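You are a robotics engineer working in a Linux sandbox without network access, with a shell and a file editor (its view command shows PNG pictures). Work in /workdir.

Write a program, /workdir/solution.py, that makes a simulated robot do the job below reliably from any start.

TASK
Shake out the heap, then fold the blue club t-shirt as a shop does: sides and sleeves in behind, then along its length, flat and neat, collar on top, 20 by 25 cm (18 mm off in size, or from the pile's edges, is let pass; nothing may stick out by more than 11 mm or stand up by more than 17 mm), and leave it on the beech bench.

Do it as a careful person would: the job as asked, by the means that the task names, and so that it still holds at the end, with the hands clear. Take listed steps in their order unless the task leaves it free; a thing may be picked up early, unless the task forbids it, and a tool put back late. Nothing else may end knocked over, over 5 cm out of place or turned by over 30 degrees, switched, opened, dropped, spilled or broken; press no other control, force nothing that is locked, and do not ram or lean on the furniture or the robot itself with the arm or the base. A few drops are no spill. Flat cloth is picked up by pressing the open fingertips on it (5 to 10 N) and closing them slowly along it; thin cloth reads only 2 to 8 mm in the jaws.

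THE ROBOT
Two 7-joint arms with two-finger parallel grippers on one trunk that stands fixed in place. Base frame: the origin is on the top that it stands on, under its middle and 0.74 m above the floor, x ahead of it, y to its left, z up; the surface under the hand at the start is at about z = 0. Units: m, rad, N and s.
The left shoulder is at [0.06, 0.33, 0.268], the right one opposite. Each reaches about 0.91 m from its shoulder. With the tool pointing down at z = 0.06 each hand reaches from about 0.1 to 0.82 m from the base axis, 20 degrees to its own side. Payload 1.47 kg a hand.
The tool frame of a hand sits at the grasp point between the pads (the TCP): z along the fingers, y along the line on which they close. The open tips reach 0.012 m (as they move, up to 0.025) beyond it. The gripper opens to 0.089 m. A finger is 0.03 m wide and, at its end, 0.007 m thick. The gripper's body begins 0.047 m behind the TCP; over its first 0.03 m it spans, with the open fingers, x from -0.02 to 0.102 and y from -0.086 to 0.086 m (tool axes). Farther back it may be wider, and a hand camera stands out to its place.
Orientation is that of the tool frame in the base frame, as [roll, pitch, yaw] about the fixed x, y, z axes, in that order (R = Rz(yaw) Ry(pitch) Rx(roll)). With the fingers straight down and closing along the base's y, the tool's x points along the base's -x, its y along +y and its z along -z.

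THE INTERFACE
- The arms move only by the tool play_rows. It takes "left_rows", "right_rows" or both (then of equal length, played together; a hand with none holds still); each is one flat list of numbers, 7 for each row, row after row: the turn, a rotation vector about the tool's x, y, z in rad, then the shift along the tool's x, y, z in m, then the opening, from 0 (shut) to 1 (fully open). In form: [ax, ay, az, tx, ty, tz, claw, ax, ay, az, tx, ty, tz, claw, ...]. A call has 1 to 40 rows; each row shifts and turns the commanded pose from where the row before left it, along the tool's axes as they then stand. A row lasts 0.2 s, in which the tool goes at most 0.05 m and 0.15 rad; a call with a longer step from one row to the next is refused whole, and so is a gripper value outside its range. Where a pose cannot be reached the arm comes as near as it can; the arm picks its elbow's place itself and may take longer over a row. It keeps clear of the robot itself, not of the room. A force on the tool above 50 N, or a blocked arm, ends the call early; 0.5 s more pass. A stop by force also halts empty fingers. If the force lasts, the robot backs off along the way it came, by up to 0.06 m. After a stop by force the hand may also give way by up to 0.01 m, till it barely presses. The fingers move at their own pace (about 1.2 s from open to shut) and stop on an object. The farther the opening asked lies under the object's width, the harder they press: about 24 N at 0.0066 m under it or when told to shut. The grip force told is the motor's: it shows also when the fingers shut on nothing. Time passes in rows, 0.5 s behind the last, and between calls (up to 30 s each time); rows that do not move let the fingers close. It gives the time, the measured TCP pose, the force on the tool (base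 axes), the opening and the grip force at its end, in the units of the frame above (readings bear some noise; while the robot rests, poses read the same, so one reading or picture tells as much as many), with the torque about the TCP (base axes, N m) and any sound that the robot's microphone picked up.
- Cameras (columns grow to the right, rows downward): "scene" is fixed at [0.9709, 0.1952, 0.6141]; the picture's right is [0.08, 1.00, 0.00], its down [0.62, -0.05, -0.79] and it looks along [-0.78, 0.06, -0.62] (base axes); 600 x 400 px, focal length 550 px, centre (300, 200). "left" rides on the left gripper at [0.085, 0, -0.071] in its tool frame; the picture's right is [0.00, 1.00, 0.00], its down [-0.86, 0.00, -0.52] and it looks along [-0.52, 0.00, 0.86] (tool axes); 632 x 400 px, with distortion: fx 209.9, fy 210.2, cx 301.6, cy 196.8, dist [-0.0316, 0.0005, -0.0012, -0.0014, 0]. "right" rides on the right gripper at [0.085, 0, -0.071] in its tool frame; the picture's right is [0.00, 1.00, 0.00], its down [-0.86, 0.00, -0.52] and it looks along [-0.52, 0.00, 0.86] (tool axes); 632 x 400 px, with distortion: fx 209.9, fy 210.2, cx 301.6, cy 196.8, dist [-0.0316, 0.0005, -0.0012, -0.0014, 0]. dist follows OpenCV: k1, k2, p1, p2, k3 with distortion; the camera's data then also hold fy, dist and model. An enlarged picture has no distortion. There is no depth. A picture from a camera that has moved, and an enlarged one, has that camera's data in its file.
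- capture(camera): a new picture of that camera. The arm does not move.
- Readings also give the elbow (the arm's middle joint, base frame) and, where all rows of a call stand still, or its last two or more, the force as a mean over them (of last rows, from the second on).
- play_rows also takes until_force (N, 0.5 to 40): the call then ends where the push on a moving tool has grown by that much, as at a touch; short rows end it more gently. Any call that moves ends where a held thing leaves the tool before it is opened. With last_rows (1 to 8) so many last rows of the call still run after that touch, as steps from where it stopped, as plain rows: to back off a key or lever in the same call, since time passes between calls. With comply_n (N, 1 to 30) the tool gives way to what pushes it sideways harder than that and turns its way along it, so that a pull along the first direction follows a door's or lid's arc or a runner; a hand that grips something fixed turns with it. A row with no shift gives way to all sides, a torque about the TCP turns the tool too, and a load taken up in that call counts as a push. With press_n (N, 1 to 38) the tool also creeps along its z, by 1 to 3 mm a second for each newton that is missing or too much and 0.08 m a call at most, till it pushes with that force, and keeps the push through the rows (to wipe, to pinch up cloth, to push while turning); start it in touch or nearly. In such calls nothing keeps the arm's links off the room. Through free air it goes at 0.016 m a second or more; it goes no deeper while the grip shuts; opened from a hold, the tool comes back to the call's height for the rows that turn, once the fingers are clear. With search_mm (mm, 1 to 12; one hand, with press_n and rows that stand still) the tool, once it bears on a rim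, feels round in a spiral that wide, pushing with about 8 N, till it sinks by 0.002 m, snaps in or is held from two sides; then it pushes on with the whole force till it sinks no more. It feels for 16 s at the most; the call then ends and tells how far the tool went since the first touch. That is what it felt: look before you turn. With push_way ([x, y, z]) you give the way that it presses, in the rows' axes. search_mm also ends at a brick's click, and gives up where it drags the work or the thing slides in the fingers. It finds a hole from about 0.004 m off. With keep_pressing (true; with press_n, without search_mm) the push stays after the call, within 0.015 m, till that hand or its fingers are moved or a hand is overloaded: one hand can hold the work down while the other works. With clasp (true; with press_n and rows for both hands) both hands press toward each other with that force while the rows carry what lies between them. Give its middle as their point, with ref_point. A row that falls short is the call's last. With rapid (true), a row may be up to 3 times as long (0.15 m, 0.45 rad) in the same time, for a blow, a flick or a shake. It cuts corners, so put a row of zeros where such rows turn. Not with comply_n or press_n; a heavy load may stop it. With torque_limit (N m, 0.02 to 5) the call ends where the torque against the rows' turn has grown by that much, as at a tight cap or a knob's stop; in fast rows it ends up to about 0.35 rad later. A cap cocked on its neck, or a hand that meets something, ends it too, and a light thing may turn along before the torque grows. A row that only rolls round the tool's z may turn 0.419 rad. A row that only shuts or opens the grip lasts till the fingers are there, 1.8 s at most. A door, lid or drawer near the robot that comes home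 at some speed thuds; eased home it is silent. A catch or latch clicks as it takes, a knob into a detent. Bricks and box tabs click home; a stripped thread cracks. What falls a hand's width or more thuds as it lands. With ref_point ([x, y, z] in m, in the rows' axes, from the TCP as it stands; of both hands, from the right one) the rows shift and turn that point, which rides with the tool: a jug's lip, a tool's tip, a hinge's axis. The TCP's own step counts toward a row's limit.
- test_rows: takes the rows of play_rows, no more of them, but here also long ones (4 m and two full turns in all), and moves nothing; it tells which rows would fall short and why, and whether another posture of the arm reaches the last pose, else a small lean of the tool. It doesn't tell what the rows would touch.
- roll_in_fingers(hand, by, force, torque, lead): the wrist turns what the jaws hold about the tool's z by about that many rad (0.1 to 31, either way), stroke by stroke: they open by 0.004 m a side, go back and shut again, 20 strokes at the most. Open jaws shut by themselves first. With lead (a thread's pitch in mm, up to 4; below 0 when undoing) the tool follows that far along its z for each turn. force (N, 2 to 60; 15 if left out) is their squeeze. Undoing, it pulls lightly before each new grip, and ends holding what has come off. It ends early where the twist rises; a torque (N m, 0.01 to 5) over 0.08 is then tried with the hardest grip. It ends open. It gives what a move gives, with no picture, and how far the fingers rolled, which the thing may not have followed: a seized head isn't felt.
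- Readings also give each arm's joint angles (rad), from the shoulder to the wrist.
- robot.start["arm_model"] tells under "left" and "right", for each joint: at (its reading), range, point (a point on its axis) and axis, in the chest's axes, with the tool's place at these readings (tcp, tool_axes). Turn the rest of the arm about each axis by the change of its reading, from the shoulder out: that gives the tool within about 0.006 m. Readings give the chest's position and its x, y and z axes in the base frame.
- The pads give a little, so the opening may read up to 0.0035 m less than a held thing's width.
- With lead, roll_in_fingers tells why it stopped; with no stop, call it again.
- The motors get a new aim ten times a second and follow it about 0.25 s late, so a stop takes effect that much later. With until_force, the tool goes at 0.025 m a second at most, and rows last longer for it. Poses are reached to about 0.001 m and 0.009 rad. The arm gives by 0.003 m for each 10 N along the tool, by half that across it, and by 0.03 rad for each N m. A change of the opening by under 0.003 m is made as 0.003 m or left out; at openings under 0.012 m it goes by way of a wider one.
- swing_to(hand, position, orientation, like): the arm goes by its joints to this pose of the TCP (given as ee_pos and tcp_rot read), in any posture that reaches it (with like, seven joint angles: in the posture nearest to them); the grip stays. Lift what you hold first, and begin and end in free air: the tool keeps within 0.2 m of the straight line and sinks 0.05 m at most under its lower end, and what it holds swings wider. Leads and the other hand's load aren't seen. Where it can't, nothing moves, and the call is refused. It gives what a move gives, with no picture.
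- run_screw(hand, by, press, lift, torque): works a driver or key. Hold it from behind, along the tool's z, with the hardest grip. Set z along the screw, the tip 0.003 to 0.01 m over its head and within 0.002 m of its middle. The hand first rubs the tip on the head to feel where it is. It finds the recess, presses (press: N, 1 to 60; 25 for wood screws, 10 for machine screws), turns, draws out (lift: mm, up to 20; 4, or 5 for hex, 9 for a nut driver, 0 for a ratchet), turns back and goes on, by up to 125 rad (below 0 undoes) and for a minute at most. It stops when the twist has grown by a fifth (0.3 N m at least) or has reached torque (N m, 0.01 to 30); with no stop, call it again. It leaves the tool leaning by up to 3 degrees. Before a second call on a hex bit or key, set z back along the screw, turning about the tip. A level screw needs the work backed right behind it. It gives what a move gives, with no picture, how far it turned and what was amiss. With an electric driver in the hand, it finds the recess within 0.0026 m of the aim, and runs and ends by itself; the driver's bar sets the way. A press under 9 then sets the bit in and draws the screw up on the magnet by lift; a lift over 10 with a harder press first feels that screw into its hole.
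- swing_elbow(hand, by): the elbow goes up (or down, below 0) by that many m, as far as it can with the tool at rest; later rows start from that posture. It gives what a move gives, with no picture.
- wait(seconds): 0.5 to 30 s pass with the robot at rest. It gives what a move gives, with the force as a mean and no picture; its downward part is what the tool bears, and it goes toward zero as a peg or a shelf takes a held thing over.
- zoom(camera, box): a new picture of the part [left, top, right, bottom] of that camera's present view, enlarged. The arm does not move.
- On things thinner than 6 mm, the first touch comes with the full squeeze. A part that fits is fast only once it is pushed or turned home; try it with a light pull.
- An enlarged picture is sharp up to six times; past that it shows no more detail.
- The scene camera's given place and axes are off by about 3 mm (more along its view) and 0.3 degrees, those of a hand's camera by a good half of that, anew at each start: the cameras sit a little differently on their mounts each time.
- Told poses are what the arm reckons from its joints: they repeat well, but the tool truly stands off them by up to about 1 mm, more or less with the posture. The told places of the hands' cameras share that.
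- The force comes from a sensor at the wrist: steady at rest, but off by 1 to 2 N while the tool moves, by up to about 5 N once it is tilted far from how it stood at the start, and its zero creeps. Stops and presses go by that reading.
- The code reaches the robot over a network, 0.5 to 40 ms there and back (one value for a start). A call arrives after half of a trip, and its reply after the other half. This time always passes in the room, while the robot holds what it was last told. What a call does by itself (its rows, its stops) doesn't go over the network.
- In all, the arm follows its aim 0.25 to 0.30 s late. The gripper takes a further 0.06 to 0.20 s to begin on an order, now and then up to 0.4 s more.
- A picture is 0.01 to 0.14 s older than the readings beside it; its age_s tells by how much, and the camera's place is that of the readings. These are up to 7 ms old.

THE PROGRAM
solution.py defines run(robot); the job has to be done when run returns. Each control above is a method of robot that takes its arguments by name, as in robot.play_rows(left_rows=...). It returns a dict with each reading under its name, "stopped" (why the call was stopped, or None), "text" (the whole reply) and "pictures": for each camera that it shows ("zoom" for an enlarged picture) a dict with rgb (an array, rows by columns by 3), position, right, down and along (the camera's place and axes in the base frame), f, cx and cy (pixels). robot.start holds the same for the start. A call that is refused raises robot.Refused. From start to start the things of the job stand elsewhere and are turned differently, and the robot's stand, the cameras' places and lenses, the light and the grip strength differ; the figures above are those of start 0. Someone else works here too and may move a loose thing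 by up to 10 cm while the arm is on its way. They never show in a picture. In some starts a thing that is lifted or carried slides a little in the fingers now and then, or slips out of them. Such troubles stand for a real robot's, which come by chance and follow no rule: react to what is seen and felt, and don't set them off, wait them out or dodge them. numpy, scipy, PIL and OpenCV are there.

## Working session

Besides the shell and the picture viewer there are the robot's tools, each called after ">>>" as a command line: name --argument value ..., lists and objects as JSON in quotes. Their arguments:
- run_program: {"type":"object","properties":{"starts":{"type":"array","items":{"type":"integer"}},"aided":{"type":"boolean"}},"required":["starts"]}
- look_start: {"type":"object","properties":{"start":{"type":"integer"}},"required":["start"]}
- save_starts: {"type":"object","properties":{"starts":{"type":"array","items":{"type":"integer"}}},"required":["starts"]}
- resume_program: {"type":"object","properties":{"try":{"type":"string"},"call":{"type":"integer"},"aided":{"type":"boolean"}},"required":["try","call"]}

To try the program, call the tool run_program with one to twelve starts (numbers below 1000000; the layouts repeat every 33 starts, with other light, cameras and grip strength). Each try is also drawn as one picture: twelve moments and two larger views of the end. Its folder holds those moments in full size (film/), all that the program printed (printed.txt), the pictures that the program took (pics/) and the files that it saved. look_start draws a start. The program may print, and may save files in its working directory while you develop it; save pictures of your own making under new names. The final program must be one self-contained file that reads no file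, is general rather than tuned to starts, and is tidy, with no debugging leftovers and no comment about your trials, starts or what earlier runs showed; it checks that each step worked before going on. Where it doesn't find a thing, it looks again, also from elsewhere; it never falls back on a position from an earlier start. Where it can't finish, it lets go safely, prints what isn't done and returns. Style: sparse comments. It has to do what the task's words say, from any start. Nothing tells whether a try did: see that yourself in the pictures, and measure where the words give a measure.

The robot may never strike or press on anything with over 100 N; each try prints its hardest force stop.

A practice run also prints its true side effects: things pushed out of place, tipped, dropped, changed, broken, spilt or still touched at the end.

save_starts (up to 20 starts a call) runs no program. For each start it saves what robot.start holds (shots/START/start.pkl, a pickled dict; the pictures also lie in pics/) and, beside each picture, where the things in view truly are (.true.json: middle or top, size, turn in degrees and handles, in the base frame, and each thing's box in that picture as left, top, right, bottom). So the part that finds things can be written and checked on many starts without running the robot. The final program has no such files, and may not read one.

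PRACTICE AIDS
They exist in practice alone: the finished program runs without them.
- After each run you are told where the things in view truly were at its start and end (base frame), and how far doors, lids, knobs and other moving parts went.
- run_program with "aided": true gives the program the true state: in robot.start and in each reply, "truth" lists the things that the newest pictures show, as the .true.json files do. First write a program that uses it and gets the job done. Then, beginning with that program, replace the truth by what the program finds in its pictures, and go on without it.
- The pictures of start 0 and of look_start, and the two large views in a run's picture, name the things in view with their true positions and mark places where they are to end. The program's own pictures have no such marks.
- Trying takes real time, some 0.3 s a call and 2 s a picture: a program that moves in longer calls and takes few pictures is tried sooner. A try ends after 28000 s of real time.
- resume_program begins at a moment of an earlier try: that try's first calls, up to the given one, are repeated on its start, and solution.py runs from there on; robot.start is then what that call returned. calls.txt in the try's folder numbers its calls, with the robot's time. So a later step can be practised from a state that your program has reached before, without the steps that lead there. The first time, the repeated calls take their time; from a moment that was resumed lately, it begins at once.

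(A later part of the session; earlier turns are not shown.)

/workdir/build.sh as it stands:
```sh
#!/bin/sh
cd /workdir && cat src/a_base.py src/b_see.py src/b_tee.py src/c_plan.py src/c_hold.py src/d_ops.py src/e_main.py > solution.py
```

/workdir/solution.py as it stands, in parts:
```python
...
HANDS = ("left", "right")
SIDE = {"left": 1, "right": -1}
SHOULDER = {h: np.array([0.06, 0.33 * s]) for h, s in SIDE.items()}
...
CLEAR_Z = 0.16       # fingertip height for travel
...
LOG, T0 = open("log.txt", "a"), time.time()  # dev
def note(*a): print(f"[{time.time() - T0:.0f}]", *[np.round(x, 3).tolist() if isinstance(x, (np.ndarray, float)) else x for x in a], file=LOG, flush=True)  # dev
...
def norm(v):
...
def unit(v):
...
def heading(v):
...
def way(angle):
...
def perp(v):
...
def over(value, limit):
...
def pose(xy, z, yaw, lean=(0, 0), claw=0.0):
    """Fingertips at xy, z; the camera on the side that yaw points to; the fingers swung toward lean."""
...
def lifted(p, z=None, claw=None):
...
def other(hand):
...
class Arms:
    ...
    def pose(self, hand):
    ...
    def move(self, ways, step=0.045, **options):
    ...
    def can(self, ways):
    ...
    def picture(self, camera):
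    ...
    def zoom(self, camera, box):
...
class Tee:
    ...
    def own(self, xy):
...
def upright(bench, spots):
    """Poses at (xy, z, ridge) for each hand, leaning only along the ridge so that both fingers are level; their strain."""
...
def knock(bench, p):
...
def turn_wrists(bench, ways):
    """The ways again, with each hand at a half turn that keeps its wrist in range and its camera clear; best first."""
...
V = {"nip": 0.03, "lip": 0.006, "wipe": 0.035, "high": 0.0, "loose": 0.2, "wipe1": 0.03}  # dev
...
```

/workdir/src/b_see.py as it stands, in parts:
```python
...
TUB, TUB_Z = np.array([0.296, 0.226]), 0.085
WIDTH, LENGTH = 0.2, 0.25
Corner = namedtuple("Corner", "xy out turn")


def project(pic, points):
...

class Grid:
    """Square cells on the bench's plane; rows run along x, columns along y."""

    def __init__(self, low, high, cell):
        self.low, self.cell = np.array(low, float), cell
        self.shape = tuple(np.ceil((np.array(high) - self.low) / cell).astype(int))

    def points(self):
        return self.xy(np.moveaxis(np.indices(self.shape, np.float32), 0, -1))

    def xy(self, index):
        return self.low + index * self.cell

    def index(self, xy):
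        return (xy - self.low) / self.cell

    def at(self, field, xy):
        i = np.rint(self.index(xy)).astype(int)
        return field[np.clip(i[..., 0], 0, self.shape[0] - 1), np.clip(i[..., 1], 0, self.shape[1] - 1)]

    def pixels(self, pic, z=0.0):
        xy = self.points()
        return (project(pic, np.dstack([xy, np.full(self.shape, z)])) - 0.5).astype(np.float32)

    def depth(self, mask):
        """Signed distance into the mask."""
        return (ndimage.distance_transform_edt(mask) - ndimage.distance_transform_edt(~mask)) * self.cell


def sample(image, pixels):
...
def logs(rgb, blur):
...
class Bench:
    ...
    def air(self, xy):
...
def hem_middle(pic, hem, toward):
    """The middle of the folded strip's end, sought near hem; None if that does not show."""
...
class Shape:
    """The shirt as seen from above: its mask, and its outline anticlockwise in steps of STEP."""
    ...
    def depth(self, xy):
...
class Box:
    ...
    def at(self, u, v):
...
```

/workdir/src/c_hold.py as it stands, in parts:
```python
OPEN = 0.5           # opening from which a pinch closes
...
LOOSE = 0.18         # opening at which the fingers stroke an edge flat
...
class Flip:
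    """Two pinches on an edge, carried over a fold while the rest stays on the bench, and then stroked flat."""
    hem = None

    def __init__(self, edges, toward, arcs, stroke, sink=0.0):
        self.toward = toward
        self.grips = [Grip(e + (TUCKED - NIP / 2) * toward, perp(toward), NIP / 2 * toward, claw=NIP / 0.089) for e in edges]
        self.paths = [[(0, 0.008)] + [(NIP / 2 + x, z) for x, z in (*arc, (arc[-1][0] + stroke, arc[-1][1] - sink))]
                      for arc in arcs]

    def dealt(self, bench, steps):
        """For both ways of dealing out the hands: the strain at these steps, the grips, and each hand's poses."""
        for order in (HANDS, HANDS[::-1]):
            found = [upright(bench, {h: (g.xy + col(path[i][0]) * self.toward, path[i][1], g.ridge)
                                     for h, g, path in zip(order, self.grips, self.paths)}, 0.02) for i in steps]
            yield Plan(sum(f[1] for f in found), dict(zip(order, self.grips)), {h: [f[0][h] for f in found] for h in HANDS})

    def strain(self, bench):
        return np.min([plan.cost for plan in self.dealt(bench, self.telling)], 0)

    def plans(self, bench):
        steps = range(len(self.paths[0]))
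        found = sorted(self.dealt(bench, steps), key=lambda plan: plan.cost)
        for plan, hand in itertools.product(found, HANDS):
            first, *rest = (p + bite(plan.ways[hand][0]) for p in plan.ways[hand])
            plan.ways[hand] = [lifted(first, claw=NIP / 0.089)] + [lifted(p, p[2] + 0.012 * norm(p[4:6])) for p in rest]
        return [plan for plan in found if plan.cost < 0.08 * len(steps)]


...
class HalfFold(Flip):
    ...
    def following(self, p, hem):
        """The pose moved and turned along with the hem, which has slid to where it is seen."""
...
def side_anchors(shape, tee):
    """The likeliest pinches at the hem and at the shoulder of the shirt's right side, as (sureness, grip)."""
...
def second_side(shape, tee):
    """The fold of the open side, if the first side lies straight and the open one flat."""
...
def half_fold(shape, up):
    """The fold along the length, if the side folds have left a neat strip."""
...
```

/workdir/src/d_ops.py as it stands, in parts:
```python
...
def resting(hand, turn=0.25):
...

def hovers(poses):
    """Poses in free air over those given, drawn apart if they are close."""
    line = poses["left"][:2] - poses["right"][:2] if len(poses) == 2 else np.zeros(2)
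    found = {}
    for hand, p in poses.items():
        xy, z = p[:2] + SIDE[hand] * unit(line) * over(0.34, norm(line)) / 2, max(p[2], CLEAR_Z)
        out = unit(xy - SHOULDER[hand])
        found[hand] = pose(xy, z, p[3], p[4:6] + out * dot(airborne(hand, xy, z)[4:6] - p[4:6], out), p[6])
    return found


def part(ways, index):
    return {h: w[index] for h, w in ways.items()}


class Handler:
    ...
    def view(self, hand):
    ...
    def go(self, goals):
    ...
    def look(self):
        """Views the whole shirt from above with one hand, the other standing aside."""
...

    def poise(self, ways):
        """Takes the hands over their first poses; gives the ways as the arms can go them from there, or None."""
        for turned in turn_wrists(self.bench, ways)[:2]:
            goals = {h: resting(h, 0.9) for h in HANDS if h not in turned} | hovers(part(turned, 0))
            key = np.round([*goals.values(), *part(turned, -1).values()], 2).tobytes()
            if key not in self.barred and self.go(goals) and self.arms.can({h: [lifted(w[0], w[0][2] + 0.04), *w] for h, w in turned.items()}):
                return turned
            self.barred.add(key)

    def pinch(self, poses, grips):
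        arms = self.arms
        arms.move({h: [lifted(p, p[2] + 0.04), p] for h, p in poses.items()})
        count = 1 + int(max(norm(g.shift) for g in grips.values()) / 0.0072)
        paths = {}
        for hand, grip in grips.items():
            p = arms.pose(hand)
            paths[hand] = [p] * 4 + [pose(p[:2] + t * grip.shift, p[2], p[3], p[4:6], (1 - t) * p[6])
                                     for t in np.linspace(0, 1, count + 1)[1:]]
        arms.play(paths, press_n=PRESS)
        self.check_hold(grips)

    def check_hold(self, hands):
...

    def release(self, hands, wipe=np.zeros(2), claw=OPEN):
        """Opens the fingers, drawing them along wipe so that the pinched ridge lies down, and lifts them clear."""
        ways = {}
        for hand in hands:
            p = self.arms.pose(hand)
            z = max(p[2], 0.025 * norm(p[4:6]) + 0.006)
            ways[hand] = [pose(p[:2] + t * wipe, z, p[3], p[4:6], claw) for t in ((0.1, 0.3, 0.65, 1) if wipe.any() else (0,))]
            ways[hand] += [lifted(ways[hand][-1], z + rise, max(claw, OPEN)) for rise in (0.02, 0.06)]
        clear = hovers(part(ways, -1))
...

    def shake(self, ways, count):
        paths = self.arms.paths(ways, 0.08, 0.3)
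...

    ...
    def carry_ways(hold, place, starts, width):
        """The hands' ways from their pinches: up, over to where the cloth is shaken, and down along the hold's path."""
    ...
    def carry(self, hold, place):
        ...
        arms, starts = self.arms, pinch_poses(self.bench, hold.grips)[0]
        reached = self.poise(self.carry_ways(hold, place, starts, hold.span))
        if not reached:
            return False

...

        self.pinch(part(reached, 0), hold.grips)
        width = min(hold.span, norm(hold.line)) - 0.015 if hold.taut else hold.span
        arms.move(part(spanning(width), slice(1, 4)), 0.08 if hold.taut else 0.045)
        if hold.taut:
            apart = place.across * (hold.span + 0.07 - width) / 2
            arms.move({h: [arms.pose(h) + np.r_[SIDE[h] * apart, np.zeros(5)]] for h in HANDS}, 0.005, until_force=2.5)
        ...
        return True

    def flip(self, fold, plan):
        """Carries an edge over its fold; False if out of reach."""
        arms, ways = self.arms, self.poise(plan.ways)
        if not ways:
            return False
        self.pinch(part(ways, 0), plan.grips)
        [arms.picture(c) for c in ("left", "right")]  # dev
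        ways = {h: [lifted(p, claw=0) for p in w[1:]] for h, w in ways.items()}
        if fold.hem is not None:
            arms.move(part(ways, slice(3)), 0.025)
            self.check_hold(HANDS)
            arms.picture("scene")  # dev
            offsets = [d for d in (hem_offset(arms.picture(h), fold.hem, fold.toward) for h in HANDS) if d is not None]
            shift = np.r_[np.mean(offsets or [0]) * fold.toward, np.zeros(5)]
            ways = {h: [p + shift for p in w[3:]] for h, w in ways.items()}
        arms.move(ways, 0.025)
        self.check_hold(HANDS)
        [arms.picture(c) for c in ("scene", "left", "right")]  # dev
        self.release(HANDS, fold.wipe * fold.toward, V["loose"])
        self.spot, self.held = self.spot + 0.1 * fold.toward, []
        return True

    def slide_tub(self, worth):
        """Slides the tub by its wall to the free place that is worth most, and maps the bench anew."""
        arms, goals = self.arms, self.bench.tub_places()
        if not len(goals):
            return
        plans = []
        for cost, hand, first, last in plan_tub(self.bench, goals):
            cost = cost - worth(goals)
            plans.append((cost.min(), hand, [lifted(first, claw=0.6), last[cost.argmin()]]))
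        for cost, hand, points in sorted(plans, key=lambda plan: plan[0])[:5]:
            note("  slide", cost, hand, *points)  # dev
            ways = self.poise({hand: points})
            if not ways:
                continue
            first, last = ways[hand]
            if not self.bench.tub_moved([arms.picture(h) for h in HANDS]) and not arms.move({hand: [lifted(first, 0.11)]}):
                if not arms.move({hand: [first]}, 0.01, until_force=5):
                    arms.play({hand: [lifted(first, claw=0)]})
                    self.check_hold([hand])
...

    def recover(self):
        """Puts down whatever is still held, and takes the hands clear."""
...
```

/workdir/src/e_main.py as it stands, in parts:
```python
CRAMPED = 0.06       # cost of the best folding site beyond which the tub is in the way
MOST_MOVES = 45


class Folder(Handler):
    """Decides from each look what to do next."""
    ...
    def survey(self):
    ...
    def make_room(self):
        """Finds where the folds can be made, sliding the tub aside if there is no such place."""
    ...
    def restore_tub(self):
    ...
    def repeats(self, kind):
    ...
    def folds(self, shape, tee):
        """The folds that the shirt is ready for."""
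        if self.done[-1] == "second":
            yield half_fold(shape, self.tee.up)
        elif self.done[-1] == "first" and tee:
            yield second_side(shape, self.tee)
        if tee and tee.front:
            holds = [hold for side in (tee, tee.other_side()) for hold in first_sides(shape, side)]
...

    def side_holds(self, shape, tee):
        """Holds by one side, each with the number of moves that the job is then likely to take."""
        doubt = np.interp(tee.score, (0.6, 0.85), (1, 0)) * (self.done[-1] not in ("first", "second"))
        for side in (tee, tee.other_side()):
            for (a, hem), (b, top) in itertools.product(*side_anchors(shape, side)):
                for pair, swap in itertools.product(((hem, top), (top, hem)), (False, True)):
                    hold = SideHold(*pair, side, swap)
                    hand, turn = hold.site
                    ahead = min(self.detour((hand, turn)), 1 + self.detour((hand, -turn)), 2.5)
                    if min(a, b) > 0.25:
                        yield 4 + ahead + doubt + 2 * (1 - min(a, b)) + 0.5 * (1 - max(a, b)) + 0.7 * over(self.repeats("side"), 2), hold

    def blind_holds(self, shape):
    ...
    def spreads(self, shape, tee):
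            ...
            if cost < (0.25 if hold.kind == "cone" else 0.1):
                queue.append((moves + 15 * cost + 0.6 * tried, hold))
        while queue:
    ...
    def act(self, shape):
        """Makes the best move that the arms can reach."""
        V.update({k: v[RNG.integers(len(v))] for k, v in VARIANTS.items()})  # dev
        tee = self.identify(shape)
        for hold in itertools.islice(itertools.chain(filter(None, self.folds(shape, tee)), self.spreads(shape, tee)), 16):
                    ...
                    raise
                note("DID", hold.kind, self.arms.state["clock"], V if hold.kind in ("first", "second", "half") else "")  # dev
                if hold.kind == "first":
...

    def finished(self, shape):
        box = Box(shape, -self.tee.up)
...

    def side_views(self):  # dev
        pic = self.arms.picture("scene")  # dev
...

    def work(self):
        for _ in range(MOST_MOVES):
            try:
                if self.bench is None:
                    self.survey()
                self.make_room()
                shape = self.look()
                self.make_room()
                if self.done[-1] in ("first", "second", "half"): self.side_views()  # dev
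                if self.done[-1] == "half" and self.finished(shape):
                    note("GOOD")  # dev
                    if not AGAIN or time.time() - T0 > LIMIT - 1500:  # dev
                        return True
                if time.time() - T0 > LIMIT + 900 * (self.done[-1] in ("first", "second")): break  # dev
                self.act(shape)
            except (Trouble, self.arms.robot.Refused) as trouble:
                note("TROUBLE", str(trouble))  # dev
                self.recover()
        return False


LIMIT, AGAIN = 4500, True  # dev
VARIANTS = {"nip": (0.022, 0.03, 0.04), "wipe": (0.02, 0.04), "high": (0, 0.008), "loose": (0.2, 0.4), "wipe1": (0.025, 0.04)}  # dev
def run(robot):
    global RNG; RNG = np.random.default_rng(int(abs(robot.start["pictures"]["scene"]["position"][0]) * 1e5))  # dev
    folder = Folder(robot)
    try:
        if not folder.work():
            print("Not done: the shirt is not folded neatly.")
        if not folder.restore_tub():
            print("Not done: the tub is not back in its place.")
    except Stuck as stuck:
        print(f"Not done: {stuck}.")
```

```bash
cd /workdir && python - <<'EOF'
import re
p='src/d_ops.py'; s=open(p).read()
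a=s.index('def hovers(poses):'); b=s.index('def part(ways, index):')
s=s[:a]+s[b:]

a=s.index('    def poise(self, ways):'); b=s.index('    def pinch(self, poses, grips):')
s=s[:a]+'''    def inspect(self, up):
        """Measures the pile from two places side by side close over it, or else from the usual view."""
        arms, rim = self.arms, np.c_[self.spot + 0.18 * way(np.arange(12) * np.pi / 6), np.full(12, 0.02)]
        for hand in sorted(HANDS, key=lambda h: abs(norm(self.spot - SHOULDER[h]) - 0.55)):
            out = unit(self.spot - SHOULDER[hand])
            xy = SHOULDER[hand] + out * np.clip(norm(self.spot - SHOULDER[hand]) - 0.05, 0.3, 0.68)
            first, second = (pose(xy + s * SIDE[hand] * perp(out), 0.3, heading(out), 0.3 * out, 1) for s in (0.06, -0.06))
            if (max(knock(self.bench, first), knock(self.bench, second)) > 0
                    or not self.go({other(hand): resting(other(hand), 0.9), hand: first}) or not arms.can({hand: [second]})):
                continue
            whole = arms.picture(hand)
            pair = [arms.zoom(hand, framing(whole, rim))]
            arms.move({hand: [second]})
            pair.append(arms.zoom(hand, framing(arms.picture(hand), rim)))
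            self.piles = getattr(self, "piles", 0) + 1  # dev
            pickle.dump((whole, pair, up, getattr(arms, "truth", None)), open(f"pile{self.piles:02d}.pkl", "wb"))  # dev
            note("INSPECT", self.piles, arms.state["clock"], hand, [(t["top_z"], norm(np.diff(np.array(t["corners"])[:3, :2], axis=0)).round(3).tolist(), t["corners"], t["own_corners"], t["neck"]) for t in getattr(arms, "truth", []) if "neck" in t])  # dev
            return Pile(Shape(whole, pair, 0.012), up, pair)
        return Pile(self.look(), up)

    def poise(self, ways):
        """Takes the hands over their first poses; gives the ways as the arms can go them from there, or None."""
        for turned in turn_wrists(self.bench, ways)[:2]:
            goals = {h: resting(h, 0.9) for h in HANDS if h not in turned} | hovers(self.bench, part(turned, 0))
            key = np.round([*goals.values(), *part(turned, -1).values()], 2).tobytes()
            if key in self.barred:
                continue
            self.barred.add(key)
            if self.go(goals) and self.arms.can({h: [lifted(w[0], w[0][2] + 0.04), *w] for h, w in turned.items()}):
                self.barred.remove(key)
                return turned

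'''+s[b:]

a=s.index('    def release(self, hands'); b=s.index('    def shake(self')
s=s[:a]+'''    def withdraw(self, ways):
        """Goes the last of their ways with the fingers empty, and from there up into free air."""
        ways = {h: [*w, lifted(w[-1], w[-1][2] + 0.06)] for h, w in ways.items()}
        clear = hovers(self.bench, part(ways, -1))
        try:
            self.arms.move({h: [*w, clear[h]] for h, w in ways.items()})
        except Trouble:
            if any(self.arms.pose(h)[2] < CLEAR_Z - 0.04 for h in ways):
                raise

    def release(self, hands, wipe=np.zeros(2), claw=OPEN):
        """Opens the fingers, drawing them along wipe so that the pinched ridge lies down, and lifts them clear."""
        ways = {}
        for hand in hands:
            p = self.arms.pose(hand)
            z = max(p[2], 0.025 * norm(p[4:6]) + 0.006)
            ways[hand] = [pose(p[:2] + t * wipe, z, p[3], p[4:6], claw) for t in ((0.1, 0.3, 0.65, 1) if wipe.any() else (0,))]
            ways[hand].append(lifted(ways[hand][-1], z + 0.015))
        self.withdraw(ways)

'''+s[b:]

s=s.replace('''        reached = self.poise(self.carry_ways(hold, place, starts, hold.span))
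''','''        span = hold.span if hold.taut else norm(starts["left"][:2] - starts["right"][:2]) + 0.003
        reached = self.poise(self.carry_ways(hold, place, starts, span))
''')
s=s.replace('''        width = min(hold.span, norm(hold.line)) - 0.015 if hold.taut else hold.span
''','''        width = min(span, norm(hold.line)) - 0.015 if hold.taut else span
''')
s=s.replace("apart = place.across * (hold.span + 0.07 - width) / 2","apart = place.across * (span + 0.07 - width) / 2")

a=s.index('    def flip(self, fold, plan):'); b=s.index('    def slide_tub(self')
s=s[:a]+'''    def flip(self, fold, plan):
        """Carries an edge over its fold and strokes it flat; False if out of reach."""
        arms, ways = self.arms, self.poise(plan.ways)
        if not ways:
            return False
        self.pinch(part(ways, 0), plan.grips)
        [arms.picture(c) for c in ("left", "right")]  # dev
        ways = {h: [lifted(p, claw=0) for p in w[1:]] for h, w in ways.items()}
        if fold.kind == "half":
            arms.move(part(ways, slice(3)), 0.025)
            self.check_hold(HANDS)
            arms.picture("scene")  # dev
            seen = [xy for xy in (hem_middle(arms.picture(h), fold.hem, fold.toward) for h in HANDS) if xy is not None]
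            hem = np.mean(seen or [fold.hem], 0)
            ways = {h: [fold.following(p, hem) for p in w[3:]] for h, w in ways.items()}
            self.spot = hem - LENGTH / 2 * fold.toward
        arms.move(part(ways, slice(-1)), 0.025)
        self.check_hold(HANDS)
        [arms.picture(c) for c in ("scene", "left", "right")]  # dev
        ahead = np.r_[0.006 * fold.toward, 0, 0, 0, 0, LOOSE]
        strokes = {h: np.linspace(*w[-2:], 4) + ahead for h, w in ways.items()}
        arms.move(part(strokes, slice(1)))
        self.withdraw(part(strokes, slice(1, None)))
        self.held = []
        return True

    def pat(self, pile):
        """Presses the pile flat with the fingertips of one hand; False if out of reach."""
        plans = []
        for hand, (ridge, dislike) in itertools.product(HANDS, ((pile.up, 0), (pile.right, 0.01))):
            poses, cost = upright(self.bench, {hand: (pile.humps(), 0.006, ridge)})
            plans.append((cost.mean() + dislike, hand, poses[hand]))
        for _, hand, poses in sorted(plans, key=lambda plan: plan[0]):
            points = []
            for p in poses:
                p = lifted(p, p[2] + 0.012 * norm(p[4:6]), OPEN)
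                points += [lifted(p, 0.06), lifted(p, 0.02), p, p, lifted(p, 0.06)]
            ways = self.poise({hand: points})
            if ways:
                note("PAT", hand, poses[:, :2])  # dev
                self.withdraw(ways)
                return True
        return False

'''+s[b:]
open(p,'w').write(s)

p='src/b_see.py'; s=open(p).read()
s=s.replace('''class Grid:
''','''def framing(pic, points):
    """The part of a picture, of its own proportions, that holds these points."""
    pixels, size = project(pic, points), np.array(pic["rgb"].shape[1::-1])
    half = size / 2 * min((np.ptp(pixels, axis=0) / size).max(), 1)
    middle = np.clip((pixels.min(0) + pixels.max(0)) / 2, half, size - half)
    return np.r_[middle - half, middle + half]


class Grid:
''',1)
s+='''

def relief(pair, grid):
    """The height of each cell, found by matching the cloth's grain in two views; nan where they do not match."""
    def mean(field, blur=4):
        return cv2.GaussianBlur(field, (0, 0), blur)

    grains = [light - mean(light, 6) for light in (logs(pic["rgb"], 1).sum(-1) for pic in pair)]
    levels, match = np.arange(0, 0.08, 0.001), []
    for z in levels:
        a, b = (sample(grain, grid.pixels(pic, z)) for grain, pic in zip(grains, pair))
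        match.append(mean(np.clip(a * b / np.sqrt(mean(a * a) * mean(b * b) + 1e-12), -2, 2)))
    return np.where(np.max(match, 0) > 0.35, levels[np.argmax(match, 0)], np.nan)


class Pile(Box):
    """The folded shirt: how far its collar is from the middle of its top edge, and how far each part stands up."""

    def __init__(self, shape, up, pair=None):
        super().__init__(shape, up)
        axes = np.array([self.right, self.up]).T
        logo = (shape.orange - self.middle) @ axes
        self.collar = np.full(2, np.inf)
        if len(logo) > 20:
            self.collar = np.percentile(logo, (3, 97), axis=0).mean(0) + [0, LOGO_TO_COLLAR - self.size[1] / 2]
        grid = Grid(self.middle - 0.17, self.middle + 0.17, 0.001)
        inside = shape.depth(grid.points()) > 0.008
        z = relief(pair, grid) if pair else np.zeros(grid.shape)
        known = inside & np.isfinite(z)
        self.height = np.median(z[known]) if known.any() else 0
        rise = cv2.medianBlur(np.where(known, np.clip(1000 * (z - self.height), 0, 255), 0).astype(np.uint8), 9) / 1000
        self.cells, self.rise = (grid.points()[inside] - self.middle) @ axes, rise[inside]
        self.off_size = np.abs(self.size - [WIDTH, LENGTH]).max()
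        note("PILE size", self.size, "proud", self.proud, "filled", self.filled, "collar", self.collar, "height", self.height, self.rise.max(), "known", known.sum() / inside.sum())  # dev

    def flaw(self):
        """The worst of its measures, as a share of what is let pass."""
        return max(self.off_size / 0.018, self.proud.max() / 0.011, self.rise.max() / 0.017, np.abs(self.collar).max() / 0.018)

    def humps(self):
        """Where to pat: wherever it stands up, and then along the fold."""
        fold = [(u, 0.015 - self.size[1] / 2) for u in (-0.062, 0, 0.062)]
        spots, rise = [], np.where(self.cells[:, 1] > 0.04 - self.size[1] / 2, self.rise, 0)
        while len(spots) < 4 and rise.max() > 0.005:
            spots.append(np.clip(self.cells[rise.argmax()], [0.035, 0.015] - self.size / 2, self.size / 2 - [0.035, 0.015]))
            rise[norm(self.cells - self.cells[rise.argmax()]) < 0.045] = 0
        return np.array([self.at(*uv) for uv in sorted(spots, key=lambda uv: -uv[1]) + fold])
'''
s=s.replace("WIDTH, LENGTH = 0.2, 0.25\n","WIDTH, LENGTH = 0.2, 0.25\nLOGO_TO_COLLAR = 0.143\n")
open(p,'w').write(s)

p='src/c_hold.py'; s=open(p).read()
s=s.replace('''stroked flat."""
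    hem = None
''','''stroked flat."""
''')
open(p,'w').write(s)

p='src/e_main.py'; s=open(p).read()
s=s.replace("MOST_MOVES = 45\n","MOST_MOVES = 60\nONE_FOLDING = 12     # moves that starting afresh may take\n")
s=s.replace('''        """The folds that the shirt is ready for."""
''','''        """The folds that the shirt is ready for."""
        if len(self.failed) >= 6:
            return
''')
s=s.replace('''                    if min(a, b) > 0.25:
                        yield 4 + ahead + doubt + 2 * (1 - min(a, b)) + 0.5 * (1 - max(a, b)) + 0.7 * over(self.repeats("side"), 2), hold
''','''                    if min(a, b) > 0.25:
                        yield 4 + ahead + doubt + risk, hold
''')
s=s.replace('''            for (a, hem), (b, top) in itertools.product(*side_anchors(shape, side)):
''','''            for (a, hem), (b, top) in itertools.product(*side_anchors(shape, side)):
                stale = sum(norm(grip.xy - xy) < 0.04 for grip in (hem, top) for xy in self.held) * (self.done[-1] == "side")
                risk = 2 * (1 - min(a, b)) + 0.5 * (1 - max(a, b)) + 12 * abs(hem.own[0] - top.own[0]) + 0.35 * stale
''')
s=s.replace('''        doubt = np.interp(tee.score, (0.6, 0.85), (1, 0)) * (self.done[-1] not in ("first", "second"))
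''','''        doubt = np.interp(tee.score, (0.6, 0.85), (1, 0)) * (self.done[-1] not in ("first", "second"))
        doubt += 0.7 * over(self.repeats("side"), 2)
''')
s=s.replace('''                queue.append((moves + 15 * cost + 0.6 * tried, hold))''','''                queue.append((moves + 15 * cost + 0.6 * tried + 1.5 * bool(tee and hold.kind != "side"), hold))''')
s=s.replace('''        V.update({k: v[RNG.integers(len(v))] for k, v in VARIANTS.items()})  # dev
''','')
s=s.replace(''', V if hold.kind in ("first", "second", "half") else "")''',')')
a=s.index('    def finished(self, shape):'); b=s.index('    def side_views(self):')
s=s[:a]+'''    def finish(self):
        """Pats the pile flat, unless it is past mending; gives its worst measure as a share of what is let pass."""
        pile = self.inspect(-self.tee.up)
        for patted in range(3):
            self.spot = pile.middle
            if pile.off_size > 0.035 or pile.proud.max() > 0.025 or np.abs(pile.collar).max() > 0.03:
                break
            if patted and pile.rise.max() < 0.012 or not self.pat(pile):
                break
            pile = self.inspect(pile.up)
        self.side_views()  # dev
        return pile.flaw()

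'''+s[b:]
a=s.index('    def work(self):')
s=s[:a]+'''    def work(self):
        """Spreads and folds the shirt until its pile is neat; False if it never is."""
        for moves_left in range(MOST_MOVES, 0, -1):
            try:
                if self.bench is None:
                    self.survey()
                if self.done[-1] == "half":
                    flaw = self.finish()
                    note("GOOD" if flaw < 0.9 else "BAD", flaw)  # dev
                    if AGAIN and time.time() - T0 < LIMIT - 1500: flaw = 2  # dev
                    if flaw < 0.9 or moves_left < ONE_FOLDING:
                        return flaw < 1
                    self.done.append("rejected")
                self.make_room()
                shape = self.look()
                self.make_room()
                if self.done[-1] in ("first", "second"): self.side_views()  # dev
                if time.time() - T0 > LIMIT + 900 * (self.done[-1] in ("first", "second")): break  # dev
                self.act(shape)
            except (Trouble, self.arms.robot.Refused) as trouble:
                note("TROUBLE", str(trouble))  # dev
                self.recover()
        return False


LIMIT, AGAIN = 4500, True  # dev
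def run(robot):
    folder = Folder(robot)
    try:
        if not folder.work():
            print("Not done: the shirt is not folded neatly.")
        if not folder.restore_tub():
            print("Not done: the tub is not back in its place.")
    except Stuck as stuck:
        print(f"Not done: {stuck}.")
'''
open(p,'w').write(s)
EOF
cat lib.py t_brk.py; ./build.sh; python -c "import ast;ast.parse(open('solution.py').read())"
```

```text
from dev import *
import sys,time,os
SRC=''.join(open(f'src/{f}.py').read() for f in ('a_base','b_see','b_tee','c_plan','c_hold','d_ops','e_main'))
exec(SRC.replace('open("log.txt", "a")','open("/tmp/log.txt","w")').replace('open(f"look','open(f"/tmp/look'))
def survey_pics(d,n=4): return [load(f) for f in [f for f in sorted(glob.glob(d+'/pics/*.png')) if not f.split('/')[-1].startswith('000') and 'zoom' not in f and 'scene' not in f][:n]]
def shirt(T): return ([t for t in T or [] if "t-shirt" in t["name"]] or [None])[0]
def getshape(f):
    whole,tiles,T=pickle.load(open(f,'rb'))[:3]
    return Shape(whole,tiles),shirt(T)
def canvas(s,px,span=0.72):
    mid=(s.outline.min(0)+s.outline.max(0))/2
    g=Grid(mid-span/2,mid+span/2,span/px)
    i=s.grid.index(g.points()).astype(np.float32); k=span/px/s.grid.cell
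    im=cv2.remap(cv2.GaussianBlur(s.rgb,(0,0),max(k/3,.3)),i[...,1],i[...,0],cv2.INTER_LINEAR,borderValue=(90,90,90))
    im=np.ascontiguousarray(np.clip((im/255)**0.7*255,0,255).astype(np.uint8)[::-1,::-1])
    return im,lambda p: tuple(int(x) for x in (np.array(g.shape)-1-g.index(np.array(p[:2])))[::-1])
from t_sites import *
from t_map2 import hand_pics
def bench6(a):
    d,*k=a.split(':'); k=int(k[0]) if k else 0; c='/tmp/bench6_%s_%d.pkl'%(d,k)
    if os.path.exists(c):
        B=Bench.__new__(Bench); B.__dict__=pickle.load(open(c,'rb')); B.grid=Grid(*WORLD,.005); return B
    fs=hand_pics('runs/'+d); B=Bench([load(f) for f in fs[:6]])
    if k: B.tub_home=B.tub; B=Bench([load(f) for f in fs[k:k+6]],B)
    pickle.dump({k:v for k,v in B.__dict__.items() if k!='grid'},open(c,'wb')); return B
def firsts():
    for hand,s in itertools.product(HANDS,(1,-1)):
        tee=Tee(np.zeros(2),np.array([0,1.0]),np.array([s,0.0]),True)
        ends=[Grip(tee.at(own),tee.up,own=own) for own in (TOP_EDGE-INSET,HEM_EDGE+INSET)]
        yield FirstSide(*ends[::SIDE[hand]],tee)
def breakdown(B,hold,pl):
    P=Places.__new__(Places); P.bench=B; P.middle,P.trail,P.across=(v[None] for v in pl[1:]); out={}
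    def take(n,f): P.cost=np.zeros(1); f(); out[n]=round(float(P.cost[0]),3)
    off={h:SIDE[h]*hold.span/2 for h in HANDS}
    take('reach',lambda:[P.need_reach(h,a,0) for h,a in off.items()]); take('room',lambda:P.need_room(hold.cloth))
    for i,q in enumerate(hold.path): take('p%d'%i,lambda:P.need_path(off,[q]))
    tee=hold.laid(pl)
    S=SecondSide([tee.at(HEM+[0,.02]),tee.at(SLEEVE)],tee.at(HEM_EDGE),-tee.right)
    out['second']=[round(float(min(p.cost for p in S.dealt(B,[i]))),3) for i in S.telling]
    H=HalfFold([tee.at((u,.473)) for u in (-.08,.08)],tee.hem,tee.at((0,COLLAR[1])),-tee.up)
    out['half']=[round(float(min(p.cost for p in H.dealt(B,[i]))),3) for i in H.telling]
    return out
if __name__=='__main__':
    ims=[]
    for a in sys.argv[1:]:
        B=bench6(a.rstrip('n'))
        if a.endswith('n'): B.tub_home=None
        for hold in firsts():
            pl=plan_lay(B,hold)[0]; tee=hold.laid(pl); print(a,hold.site,round(pl.cost,3),breakdown(B,hold,pl))
            polys=[(tee.at(np.c_[np.maximum(TEE[:,0],-.1),TEE[:,1]]),(90,130,255))]
            if B.tub_home: polys=[(B.tub_home[0]+np.array([(1,1),(1,-1),(-1,-1),(-1,1)])*TUB/2@np.array([way(B.tub_home[1]),perp(way(B.tub_home[1]))]),(200,200,0))]+polys
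            ims.append(draw(B,'%s %s %.3f'%(a[9:],hold.site,pl.cost),polys))
    save(grid(ims,4))
```

```bash
cd /workdir && python - <<'EOF'
p='src/d_ops.py'; s=open(p).read()
s=s.replace('''            self.spot = hem - LENGTH / 2 * fold.toward
        arms.move(part(ways, slice(-1)), 0.025)
        self.check_hold(HANDS)
''','''        arms.move(part(ways, slice(-1)), 0.025)
''')
s=s.replace('''        self.withdraw(part(strokes, slice(1, None)))
        self.held = []
''','''        self.withdraw(part(strokes, slice(1, None)))
        self.spot, self.held = self.spot + (0.03 if fold.kind == "half" else 0.08) * fold.toward, []
''')
open(p,'w').write(s)
p='src/b_see.py'; s=open(p).read()
s=s.replace("while len(spots) < 4 and","while len(spots) < 3 and")
open(p,'w').write(s)
p='src/e_main.py'; s=open(p).read()
s=s.replace('''        if self.done[-1] == "second":
            yield half_fold(shape, self.tee.up)
        elif self.done[-1] == "first" and tee:
            yield second_side(shape, self.tee)
''','''        if self.done[-1] in ("first", "second") and tee and self.repeats("second") < 3:
            yield half_fold(shape, self.tee.up) or second_side(shape, self.tee)
''')
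s=s.replace('''                if self.done[-1] == "half":
                    flaw = self.finish()''','''                self.make_room()
                shape = self.look()
                if self.done[-1] == "half":
                    flaw = self.finish()''')
s=s.replace('''                    self.done.append("rejected")
                self.make_room()
                shape = self.look()
                self.make_room()
''','''                    self.done.append("rejected")
                    continue
                self.make_room()
''')
open(p,'w').write(s)
p='lib.py'; s=open(p).read()
s=s.replace('''.replace('open(f"look','open(f"/tmp/look'))''','''.replace('open(f"look','open(f"/tmp/look').replace('open(f"pile','open(f"/tmp/pile'))''')
open(p,'w').write(s)
EOF
./build.sh; timeout 560 python t_mock.py 25:8/1 21/1 11/1; grep -E "PILE|GOOD|BAD|PAT|TROUBLE|hem" /tmp/log.txt | cut -c1-250
```

```text
014_start25:8 1 False ['cone', 'blind', 'side', 'first', 'second', 'side', 'first', 'second', 'side', 'first'] 264 55
014_start21 1 False ['cone', 'blind', 'side', 'first', 'second', 'side', 'first', 'side', 'first', 'second'] 265 54
014_start11 1 False ['cone', 'blind', 'side', 'first', 'side', 'first', 'second', 'half'] 278 47
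[154] PILE size [0.196, 0.241] proud [0.0, 0.0, 0.0, 0.0] filled 1.004 collar [0.001, 0.001] height 0.004 0.056 known 0.523
[154] PAT right [[0.483, -0.317], [0.483, -0.272], [0.484, -0.2], [0.609, -0.122], [0.547, -0.122], [0.485, -0.122]]
[155] PILE size [0.196, 0.241] proud [0.0, 0.0, 0.0, 0.0] filled 1.004 collar [0.001, 0.001] height 0.004 0.057 known 0.522
[155] PAT right [[0.483, -0.316], [0.483, -0.271], [0.483, -0.226], [0.609, -0.122], [0.547, -0.122], [0.485, -0.122]]
[156] PILE size [0.196, 0.241] proud [0.0, 0.0, 0.0, 0.0] filled 1.005 collar [0.0, 0.001] height 0.004 0.057 known 0.523
[156] PAT right [[0.484, -0.316], [0.484, -0.271], [0.483, -0.226], [0.608, -0.122], [0.546, -0.122], [0.484, -0.122]]
[158] PILE size [0.196, 0.241] proud [0.0, 0.0, 0.0, 0.0] filled 1.004 collar [0.001, 0.001] height 0.004 0.057 known 0.522
[158] BAD 3.353
```

```bash
cd /workdir && grep -E "STRIP|FIRST|DID|expected|flat side|try (second|half)|SITES" /tmp/log.txt | cut -c1-230
```

```text
[7] SITES {('left', 1): 0.325, ('left', -1): 0.25, ('right', -1): 0.405, ('right', 1): 0.485}
[9] DID cone 24.2
[11] DID blind 52.1
[16] DID side 80.2
[20]   flat side [0.983, 0.976, 0.848]
[20]   flat side [0.991, 0.987, 0.987]
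[22] DID first 112.2
[23]   expected 1.321 0.0 False
[23] STRIP [0.289, 0.471] [0.088, 0.0, 0.0, 0.022] 1.062 [[-0.145, 0.144], [-0.145, 0.144], [-0.144, 0.145], [-0.223, 0.145], [-0.182, 0.145]]
[23]   flat side [0.987, 0.992, 0.986]
[23] FIRST 0.986 0.0 [-0.112, -0.112] 0.004 [0.265, 0.371]
[23]   try second 0.079 [0.07, -0.122, 0.008, 2.094, 0.0, 0.0, 0.337] [0.368, 0.05, 0.018, 2.094, 0.0, 0.0, 0.0] [0.312, -0.375, 0.008, 2.094, -0.2, 0.346, 0.337] [0.465, -0.287, 0.014, 2.094, 0.0, 0.0, 0.0]
[24] DID second 133.5
[24]   expected 0.477 0.0 False
[24] STRIP [0.2, 0.484] [0.0, 0.0, 0.0, 0.008] 0.988 [[-0.1, 0.1], [-0.1, 0.1], [-0.1, 0.1], [-0.1, 0.1], [-0.1, 0.1]]
[24]   try half 0.045 [0.297, 0.103, 0.008, 0.524, -0.173, -0.1, 0.337] [0.476, -0.208, 0.025, 0.524, -0.173, -0.1, 0.0] [0.171, 0.03, 0.008, 0.524, 0.0, 0.0, 0.337] [0.351, -0.281, 0.025, 0.524, -0.173, -0.1, 0.0]
[24]   try half 0.105 [0.18, 0.036, 0.008, 0.524, 0.173, 0.1, 0.337] [0.36, -0.275, 0.025, 0.524, 0.173, 0.1, 0.0] [0.306, 0.108, 0.008, 0.524, 0.0, 0.0, 0.337] [0.486, -0.203, 0.025, 0.524, -0.173, -0.1, 0.0]
[32] SITES {('left', 1): 0.326, ('left', -1): 0.295, ('right', -1): 0.405, ('right', 1): 0.485}
[33] DID side 161.2
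[36]   flat side [0.531, 0.0, 0.471]
[36]   flat side [0.991, 0.986, 0.987]
[39] DID first 188.6
[40]   expected 1.32 0.0 False
[40] STRIP [0.289, 0.471] [0.088, 0.0, 0.001, 0.022] 1.062 [[-0.145, 0.144], [-0.144, 0.144], [-0.144, 0.144], [-0.223, 0.145], [-0.183, 0.145]]
[40]   flat side [0.985, 0.989, 0.985]
[40] FIRST 0.985 0.001 [-0.111, -0.111] 0.004 [0.266, 0.371]
[40]   try second 0.086 [0.087, -0.136, 0.008, 2.302, 0.0, 0.0, 0.337] [0.343, 0.094, 0.018, 2.302, 0.0, 0.0, 0.0] [0.377, -0.333, 0.008, 2.302, -0.134, 0.149, 0.337] [0.507, -0.216, 0.014, 2.302, 0.0, 0.0, 0.0]
[40] DID second 209.9
[40]   expected 0.479 0.0 False
[40] STRIP [0.2, 0.485] [0.001, 0.0, 0.001, 0.008] 0.986 [[-0.1, 0.1], [-0.1, 0.1], [-0.1, 0.1], [-0.101, 0.1], [-0.1, 0.1]]
[40]   try half 0.051 [0.263, 0.131, 0.008, 0.732, -0.297, -0.267, 0.337] [0.503, -0.136, 0.023, 0.732, 0.0, 0.0, 0.0] [0.155, 0.034, 0.008, 0.732, 0.0, 0.0, 0.337] [0.395, -0.233, 0.023, 0.732, 0.0, 0.0, 0.0]
[40]   try half 0.146 [0.163, 0.041, 0.008, 0.732, 0.149, 0.134, 0.337] [0.403, -0.225, 0.028, 0.732, 0.297, 0.267, 0.0] [0.263, 0.131, 0.008, 0.732, -0.149, -0.134, 0.337] [0.503, -0.136, 0.023, 0.732, 0.0, 0.0, 0.0]
[48] SITES {('left', 1): 0.327, ('left', -1): 0.296, ('right', -1): 0.405, ('right', 1): 0.485}
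[50] DID side 237.6
[53]   flat side [0.531, 0.0, 0.47]
[53]   flat side [0.984, 0.989, 0.985]
[55] DID first 264.4
[62] SITES {('left', 1): 0.192, ('left', -1): 0.496, ('right', -1): 0.255, ('right', 1): 0.216}
[64] DID cone 23.8
[66] DID blind 51.7
[71] DID side 80.4
[74]   flat side [0.984, 0.98, 0.847]
[74]   flat side [0.988, 0.988, 0.988]
[76] DID first 110.4
[77]   expected 1.32 0.0 False
[77] STRIP [0.289, 0.471] [0.089, 0.0, 0.0, 0.023] 1.064 [[-0.145, 0.144], [-0.144, 0.145], [-0.144, 0.145], [-0.223, 0.145], [-0.182, 0.145]]
[77]   flat side [0.988, 0.989, 0.987]
[77] FIRST 0.987 0.0 [-0.112, -0.112] 0.004 [0.266, 0.371]
[77]   try second 0.045 [0.574, 0.32, 0.008, -0.106, 0.0, 0.0, 0.337] [0.538, -0.023, 0.023, -0.106, -0.398, 0.042, 0.0] [0.205, 0.274, 0.008, -0.106, -0.398, 0.042, 0.337] [0.187, 0.099, 0.016, -0.106, 0.199, -0.021, 0.0]
[77] DID second 132.7
[78]   expected 0.476 0.0 False
[78] STRIP [0.2, 0.485] [0.0, 0.0, 0.0, 0.009] 0.987 [[-0.1, 0.1], [-0.1, 0.1], [-0.1, 0.1], [-0.1, 0.1], [-0.1, 0.1]]
[78]   try half 0.044 [0.638, 0.148, 0.008, -1.677, 0.0, 0.0, 0.337] [0.282, 0.186, 0.025, -1.677, 0.021, 0.199, 0.0] [0.621, -0.008, 0.008, -1.677, 0.0, 0.0, 0.337] [0.265, 0.03, 0.025, -1.677, 0.021, 0.199, 0.0]
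[85] SITES {('left', 1): 0.193, ('left', -1): 0.496, ('right', -1): 0.255, ('right', 1): 0.248}
[86] DID side 160.2
[90]   flat side [0.987, 0.989, 0.987]
[90]   flat side [0.525, 0.0, 0.471]
[92] DID first 187.6
[93]   expected 1.324 0.0 False
[93] STRIP [0.289, 0.471] [0.0, 0.0, 0.089, 0.022] 1.064 [[-0.145, 0.145], [-0.145, 0.145], [-0.145, 0.144], [-0.144, 0.225], [-0.145, 0.183]]
[93]   flat side [0.989, 0.984, 0.988]
[93] FIRST 0.984 0.0 [-0.112, -0.112] 0.004 [0.266, 0.37]
[93]   try second 0.032 [0.565, -0.063, 0.008, -2.933, -0.196, -0.042, 0.337] [0.493, 0.276, 0.018, -2.933, 0.0, 0.0, 0.0] [0.216, -0.051, 0.008, -2.933, 0.0, 0.0, 0.337] [0.179, 0.122, 0.014, -2.933, 0.0, 0.0, 0.0]
[93]   try second 0.137 [0.226, -0.048, 0.008, -2.933, 0.196, 0.042, 0.337] [0.19, 0.125, 0.016, -2.933, -0.196, -0.042, 0.0] [0.565, -0.063, 0.008, -2.933, -0.196, -0.042, 0.337] [0.493, 0.276, 0.02, -2.933, 0.196, 0.042, 0.0]
[101] SITES {('left', 1): 0.223, ('left', -1): 0.496, ('right', -1): 0.255, ('right', 1): 0.248}
[102] DID side 215.3
[105]   flat side [0.988, 0.991, 0.987]
[105]   flat side [0.694, 0.0, 0.567]
[108] DID first 243.3
[108]   expected 1.322 0.0 False
[108] STRIP [0.29, 0.471] [0.0, 0.001, 0.088, 0.022] 1.063 [[-0.145, 0.145], [-0.145, 0.145], [-0.145, 0.145], [-0.145, 0.224], [-0.145, 0.183]]
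[108]   flat side [0.988, 0.99, 0.985]
[108] FIRST 0.985 0.001 [-0.113, -0.112] 0.004 [0.266, 0.371]
[108]   try second 0.015 [0.588, -0.081, 0.008, -3.04, 0.0, 0.0, 0.337] [0.553, 0.263, 0.018, -3.04, 0.0, 0.0, 0.0] [0.231, -0.032, 0.008, -3.04, 0.0, 0.0, 0.337] [0.213, 0.144, 0.014, -3.04, 0.0, 0.0, 0.0]
[109] DID second 264.6
[118] SITES {('left', 1): 0.18, ('left', -1): 0.192, ('right', -1): 0.425, ('right', 1): 0.188}
[120] DID cone 24.2
[122] DID blind 52.3
[125]   flat side [0.048, 0.987, 0.957]
[125]   flat side [0.0, 0.0, 0.966]
[128] DID side 82.2
[132]   flat side [0.979, 0.977, 0.851]
[132]   flat side [0.985, 0.991, 0.986]
[134] DID first 111.8
[135]   expected 1.306 0.0 False
[135] STRIP [0.284, 0.471] [0.001, 0.001, 0.088, 0.022] 1.064 [[-0.143, 0.142], [-0.142, 0.142], [-0.142, 0.142], [-0.143, 0.222], [-0.142, 0.18]]
[135]   flat side [0.987, 0.989, 0.985]
[135] FIRST 0.985 0.001 [-0.107, -0.107] 0.004 [0.266, 0.37]
[135]   try second 0.04 [0.189, -0.226, 0.008, 3.129, -0.4, 0.005, 0.337] [0.191, -0.061, 0.014, 3.129, 0.0, 0.0, 0.0] [0.549, -0.316, 0.008, 3.129, 0.0, 0.0, 0.337] [0.553, 0.019, 0.018, 3.129, 0.0, 0.0, 0.0]
[135]   try second 0.336 [0.56, -0.316, 0.008, 3.129, 0.4, -0.005, 0.337] [0.564, 0.019, 0.018, 3.129, 0.0, 0.0, 0.0] [0.189, -0.226, 0.008, 3.129, -0.4, 0.005, 0.337] [0.191, -0.061, 0.019, 3.129, -0.4, 0.005, 0.0]
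[142] SITES {('left', 1): 0.211, ('left', -1): 0.192, ('right', -1): 0.425, ('right', 1): 0.188}
[145] DID side 140.1
[148]   flat side [0.538, 0.0, 0.473]
[148]   flat side [0.986, 0.986, 0.985]
[150] DID first 167.1
[151]   expected 1.323 0.0 False
[151] STRIP [0.289, 0.471] [0.089, 0.0, 0.0, 0.022] 1.063 [[-0.145, 0.144], [-0.145, 0.145], [-0.144, 0.145], [-0.225, 0.145], [-0.184, 0.145]]
[151]   flat side [0.987, 0.991, 0.989]
[151] FIRST 0.987 0.001 [-0.112, -0.112] 0.004 [0.266, 0.371]
[151]   try second 0.021 [0.303, -0.086, 0.008, 1.572, 0.0, 0.0, 0.337] [0.65, -0.086, 0.02, 1.572, 0.0, -0.2, 0.0] [0.389, -0.448, 0.008, 1.572, 0.0, -0.4, 0.337] [0.565, -0.447, 0.014, 1.572, 0.0, 0.0, 0.0]
[151] DID second 188.6
[152]   expected 0.478 0.0 False
[152] STRIP [0.2, 0.485] [0.001, 0.0, 0.0, 0.008] 0.987 [[-0.1, 0.1], [-0.1, 0.1], [-0.1, 0.1], [-0.101, 0.1], [-0.101, 0.099]]
[152]   try half 0.187 [0.478, -0.005, 0.008, 0.001, 0.2, 0.0, 0.337] [0.479, -0.363, 0.028, 0.001, 0.4, 0.0, 0.0] [0.612, -0.004, 0.008, 0.001, -0.2, -0.0, 0.337] [0.613, -0.362, 0.023, 0.001, 0.0, 0.0, 0.0]
[152] DID half 212.4
```

```bash
cd /workdir && ls runs | grep 014 | tr '\n' ' '; timeout 500 python t_brk.py 014_start21 014_start11 015_start1 015_start0 014_start25:8
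```

```text
014_start10 014_start11 014_start14 014_start19 014_start2 014_start21 014_start25 014_start26 014_start28 014_start3 014_start32 014_start6 014_start21 ('left', 1) 0.192 {'reach': 0.0, 'room': 0.029, 'p0': 0.0, 'p1': 0.0, 'p2': 0.006, 'p3': 0.044, 'second': [0.016, 0.0], 'half': [0.004, 0.008, 0.03]}
014_start21 ('left', -1) 0.496 {'reach': 0.0, 'room': 0.05, 'p0': 0.117, 'p1': 0.182, 'p2': 0.009, 'p3': 0.0, 'second': [0.005, 0.012], 'half': [0.03, 0.0, 0.027]}
014_start21 ('right', -1) 0.255 {'reach': 0.0, 'room': 0.001, 'p0': 0.018, 'p1': 0.0, 'p2': 0.0, 'p3': 0.0, 'second': [0.02, 0.0], 'half': [0.026, 0.004, 0.101]}
014_start21 ('right', 1) 0.216 {'reach': 0.0, 'room': 0.006, 'p0': 0.102, 'p1': 0.021, 'p2': 0.003, 'p3': 0.004, 'second': [0.014, 0.0], 'half': [0.0, 0.0, 0.031]}
014_start11 ('left', 1) 0.18 {'reach': 0.0, 'room': 0.001, 'p0': 0.088, 'p1': 0.018, 'p2': 0.003, 'p3': 0.0, 'second': [0.013, 0.0], 'half': [0.0, 0.0, 0.031]}
014_start11 ('left', -1) 0.192 {'reach': 0.0, 'room': 0.0, 'p0': 0.0, 'p1': 0.0, 'p2': 0.0, 'p3': 0.0, 'second': [0.017, 0.0], 'half': [0.008, 0.008, 0.091]}
014_start11 ('right', -1) 0.425 {'reach': 0.015, 'room': 0.031, 'p0': 0.019, 'p1': 0.0, 'p2': 0.0, 'p3': 0.02, 'second': [0.191, 0.0], 'half': [0.008, 0.017, 0.0]}
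014_start11 ('right', 1) 0.188 {'reach': 0.0, 'room': 0.002, 'p0': 0.005, 'p1': 0.0, 'p2': 0.012, 'p3': 0.047, 'second': [0.017, 0.0], 'half': [0.004, 0.008, 0.043]}
015_start1 ('left', 1) 0.021 {'reach': 0.0, 'room': 0.0, 'p0': 0.007, 'p1': 0.0, 'p2': 0.0, 'p3': 0.0, 'second': [0.0, 0.0], 'half': [0.0, 0.0, 0.009]}
015_start1 ('left', -1) 0.04 {'reach': 0.0, 'room': 0.0, 'p0': 0.0, 'p1': 0.0, 'p2': 0.0, 'p3': 0.0, 'second': [0.001, 0.0], 'half': [0.004, 0.004, 0.008]}
015_start1 ('right', -1) 0.058 {'reach': 0.0, 'room': 0.0, 'p0': 0.005, 'p1': 0.0, 'p2': 0.0, 'p3': 0.02, 'second': [0.007, 0.0], 'half': [0.004, 0.008, 0.0]}
015_start1 ('right', 1) 0.037 {'reach': 0.0, 'room': 0.0, 'p0': 0.0, 'p1': 0.0, 'p2': 0.0, 'p3': 0.0, 'second': [0.0, 0.0], 'half': [0.0, 0.004, 0.012]}
015_start0 ('left', 1) 0.362 {'reach': 0.0, 'room': 0.031, 'p0': 0.071, 'p1': 0.039, 'p2': 0.004, 'p3': 0.004, 'second': [0.012, 0.015], 'half': [0.077, 0.008, 0.008]}
015_start0 ('left', -1) 0.412 {'reach': 0.033, 'room': 0.035, 'p0': 0.033, 'p1': 0.0, 'p2': 0.0, 'p3': 0.02, 'second': [0.141, 0.0], 'half': [0.011, 0.025, 0.001]}
015_start0 ('right', -1) 0.219 {'reach': 0.0, 'room': 0.004, 'p0': 0.038, 'p1': 0.0, 'p2': 0.0, 'p3': 0.0, 'second': [0.009, 0.004], 'half': [0.006, 0.008, 0.084]}
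015_start0 ('right', 1) 0.239 {'reach': 0.0, 'room': 0.037, 'p0': 0.128, 'p1': 0.0, 'p2': 0.003, 'p3': 0.004, 'second': [0.005, 0.004], 'half': [0.0, 0.0, 0.034]}
014_start25:8 ('left', 1) 0.325 {'reach': 0.0, 'room': 0.015, 'p0': 0.0, 'p1': 0.0, 'p2': 0.014, 'p3': 0.032, 'second': [0.06, 0.0], 'half': [0.038, 0.0, 0.011]}
014_start25:8 ('left', -1) 0.25 {'reach': 0.003, 'room': 0.016, 'p0': 0.067, 'p1': 0.025, 'p2': 0.003, 'p3': 0.011, 'second': [0.067, 0.0], 'half': [0.004, 0.0, 0.008]}
014_start25:8 ('right', -1) 0.405 {'reach': 0.0, 'room': 0.002, 'p0': 0.16, 'p1': 0.057, 'p2': 0.003, 'p3': 0.005, 'second': [0.041, 0.0], 'half': [0.01, 0.051, 0.008]}
014_start25:8 ('right', 1) 0.485 {'reach': 0.0, 'room': 0.012, 'p0': 0.0, 'p1': 0.0, 'p2': 0.12, 'p3': 0.094, 'second': [0.056, 0.016], 'half': [0.01, 0.025, 0.048]}
```

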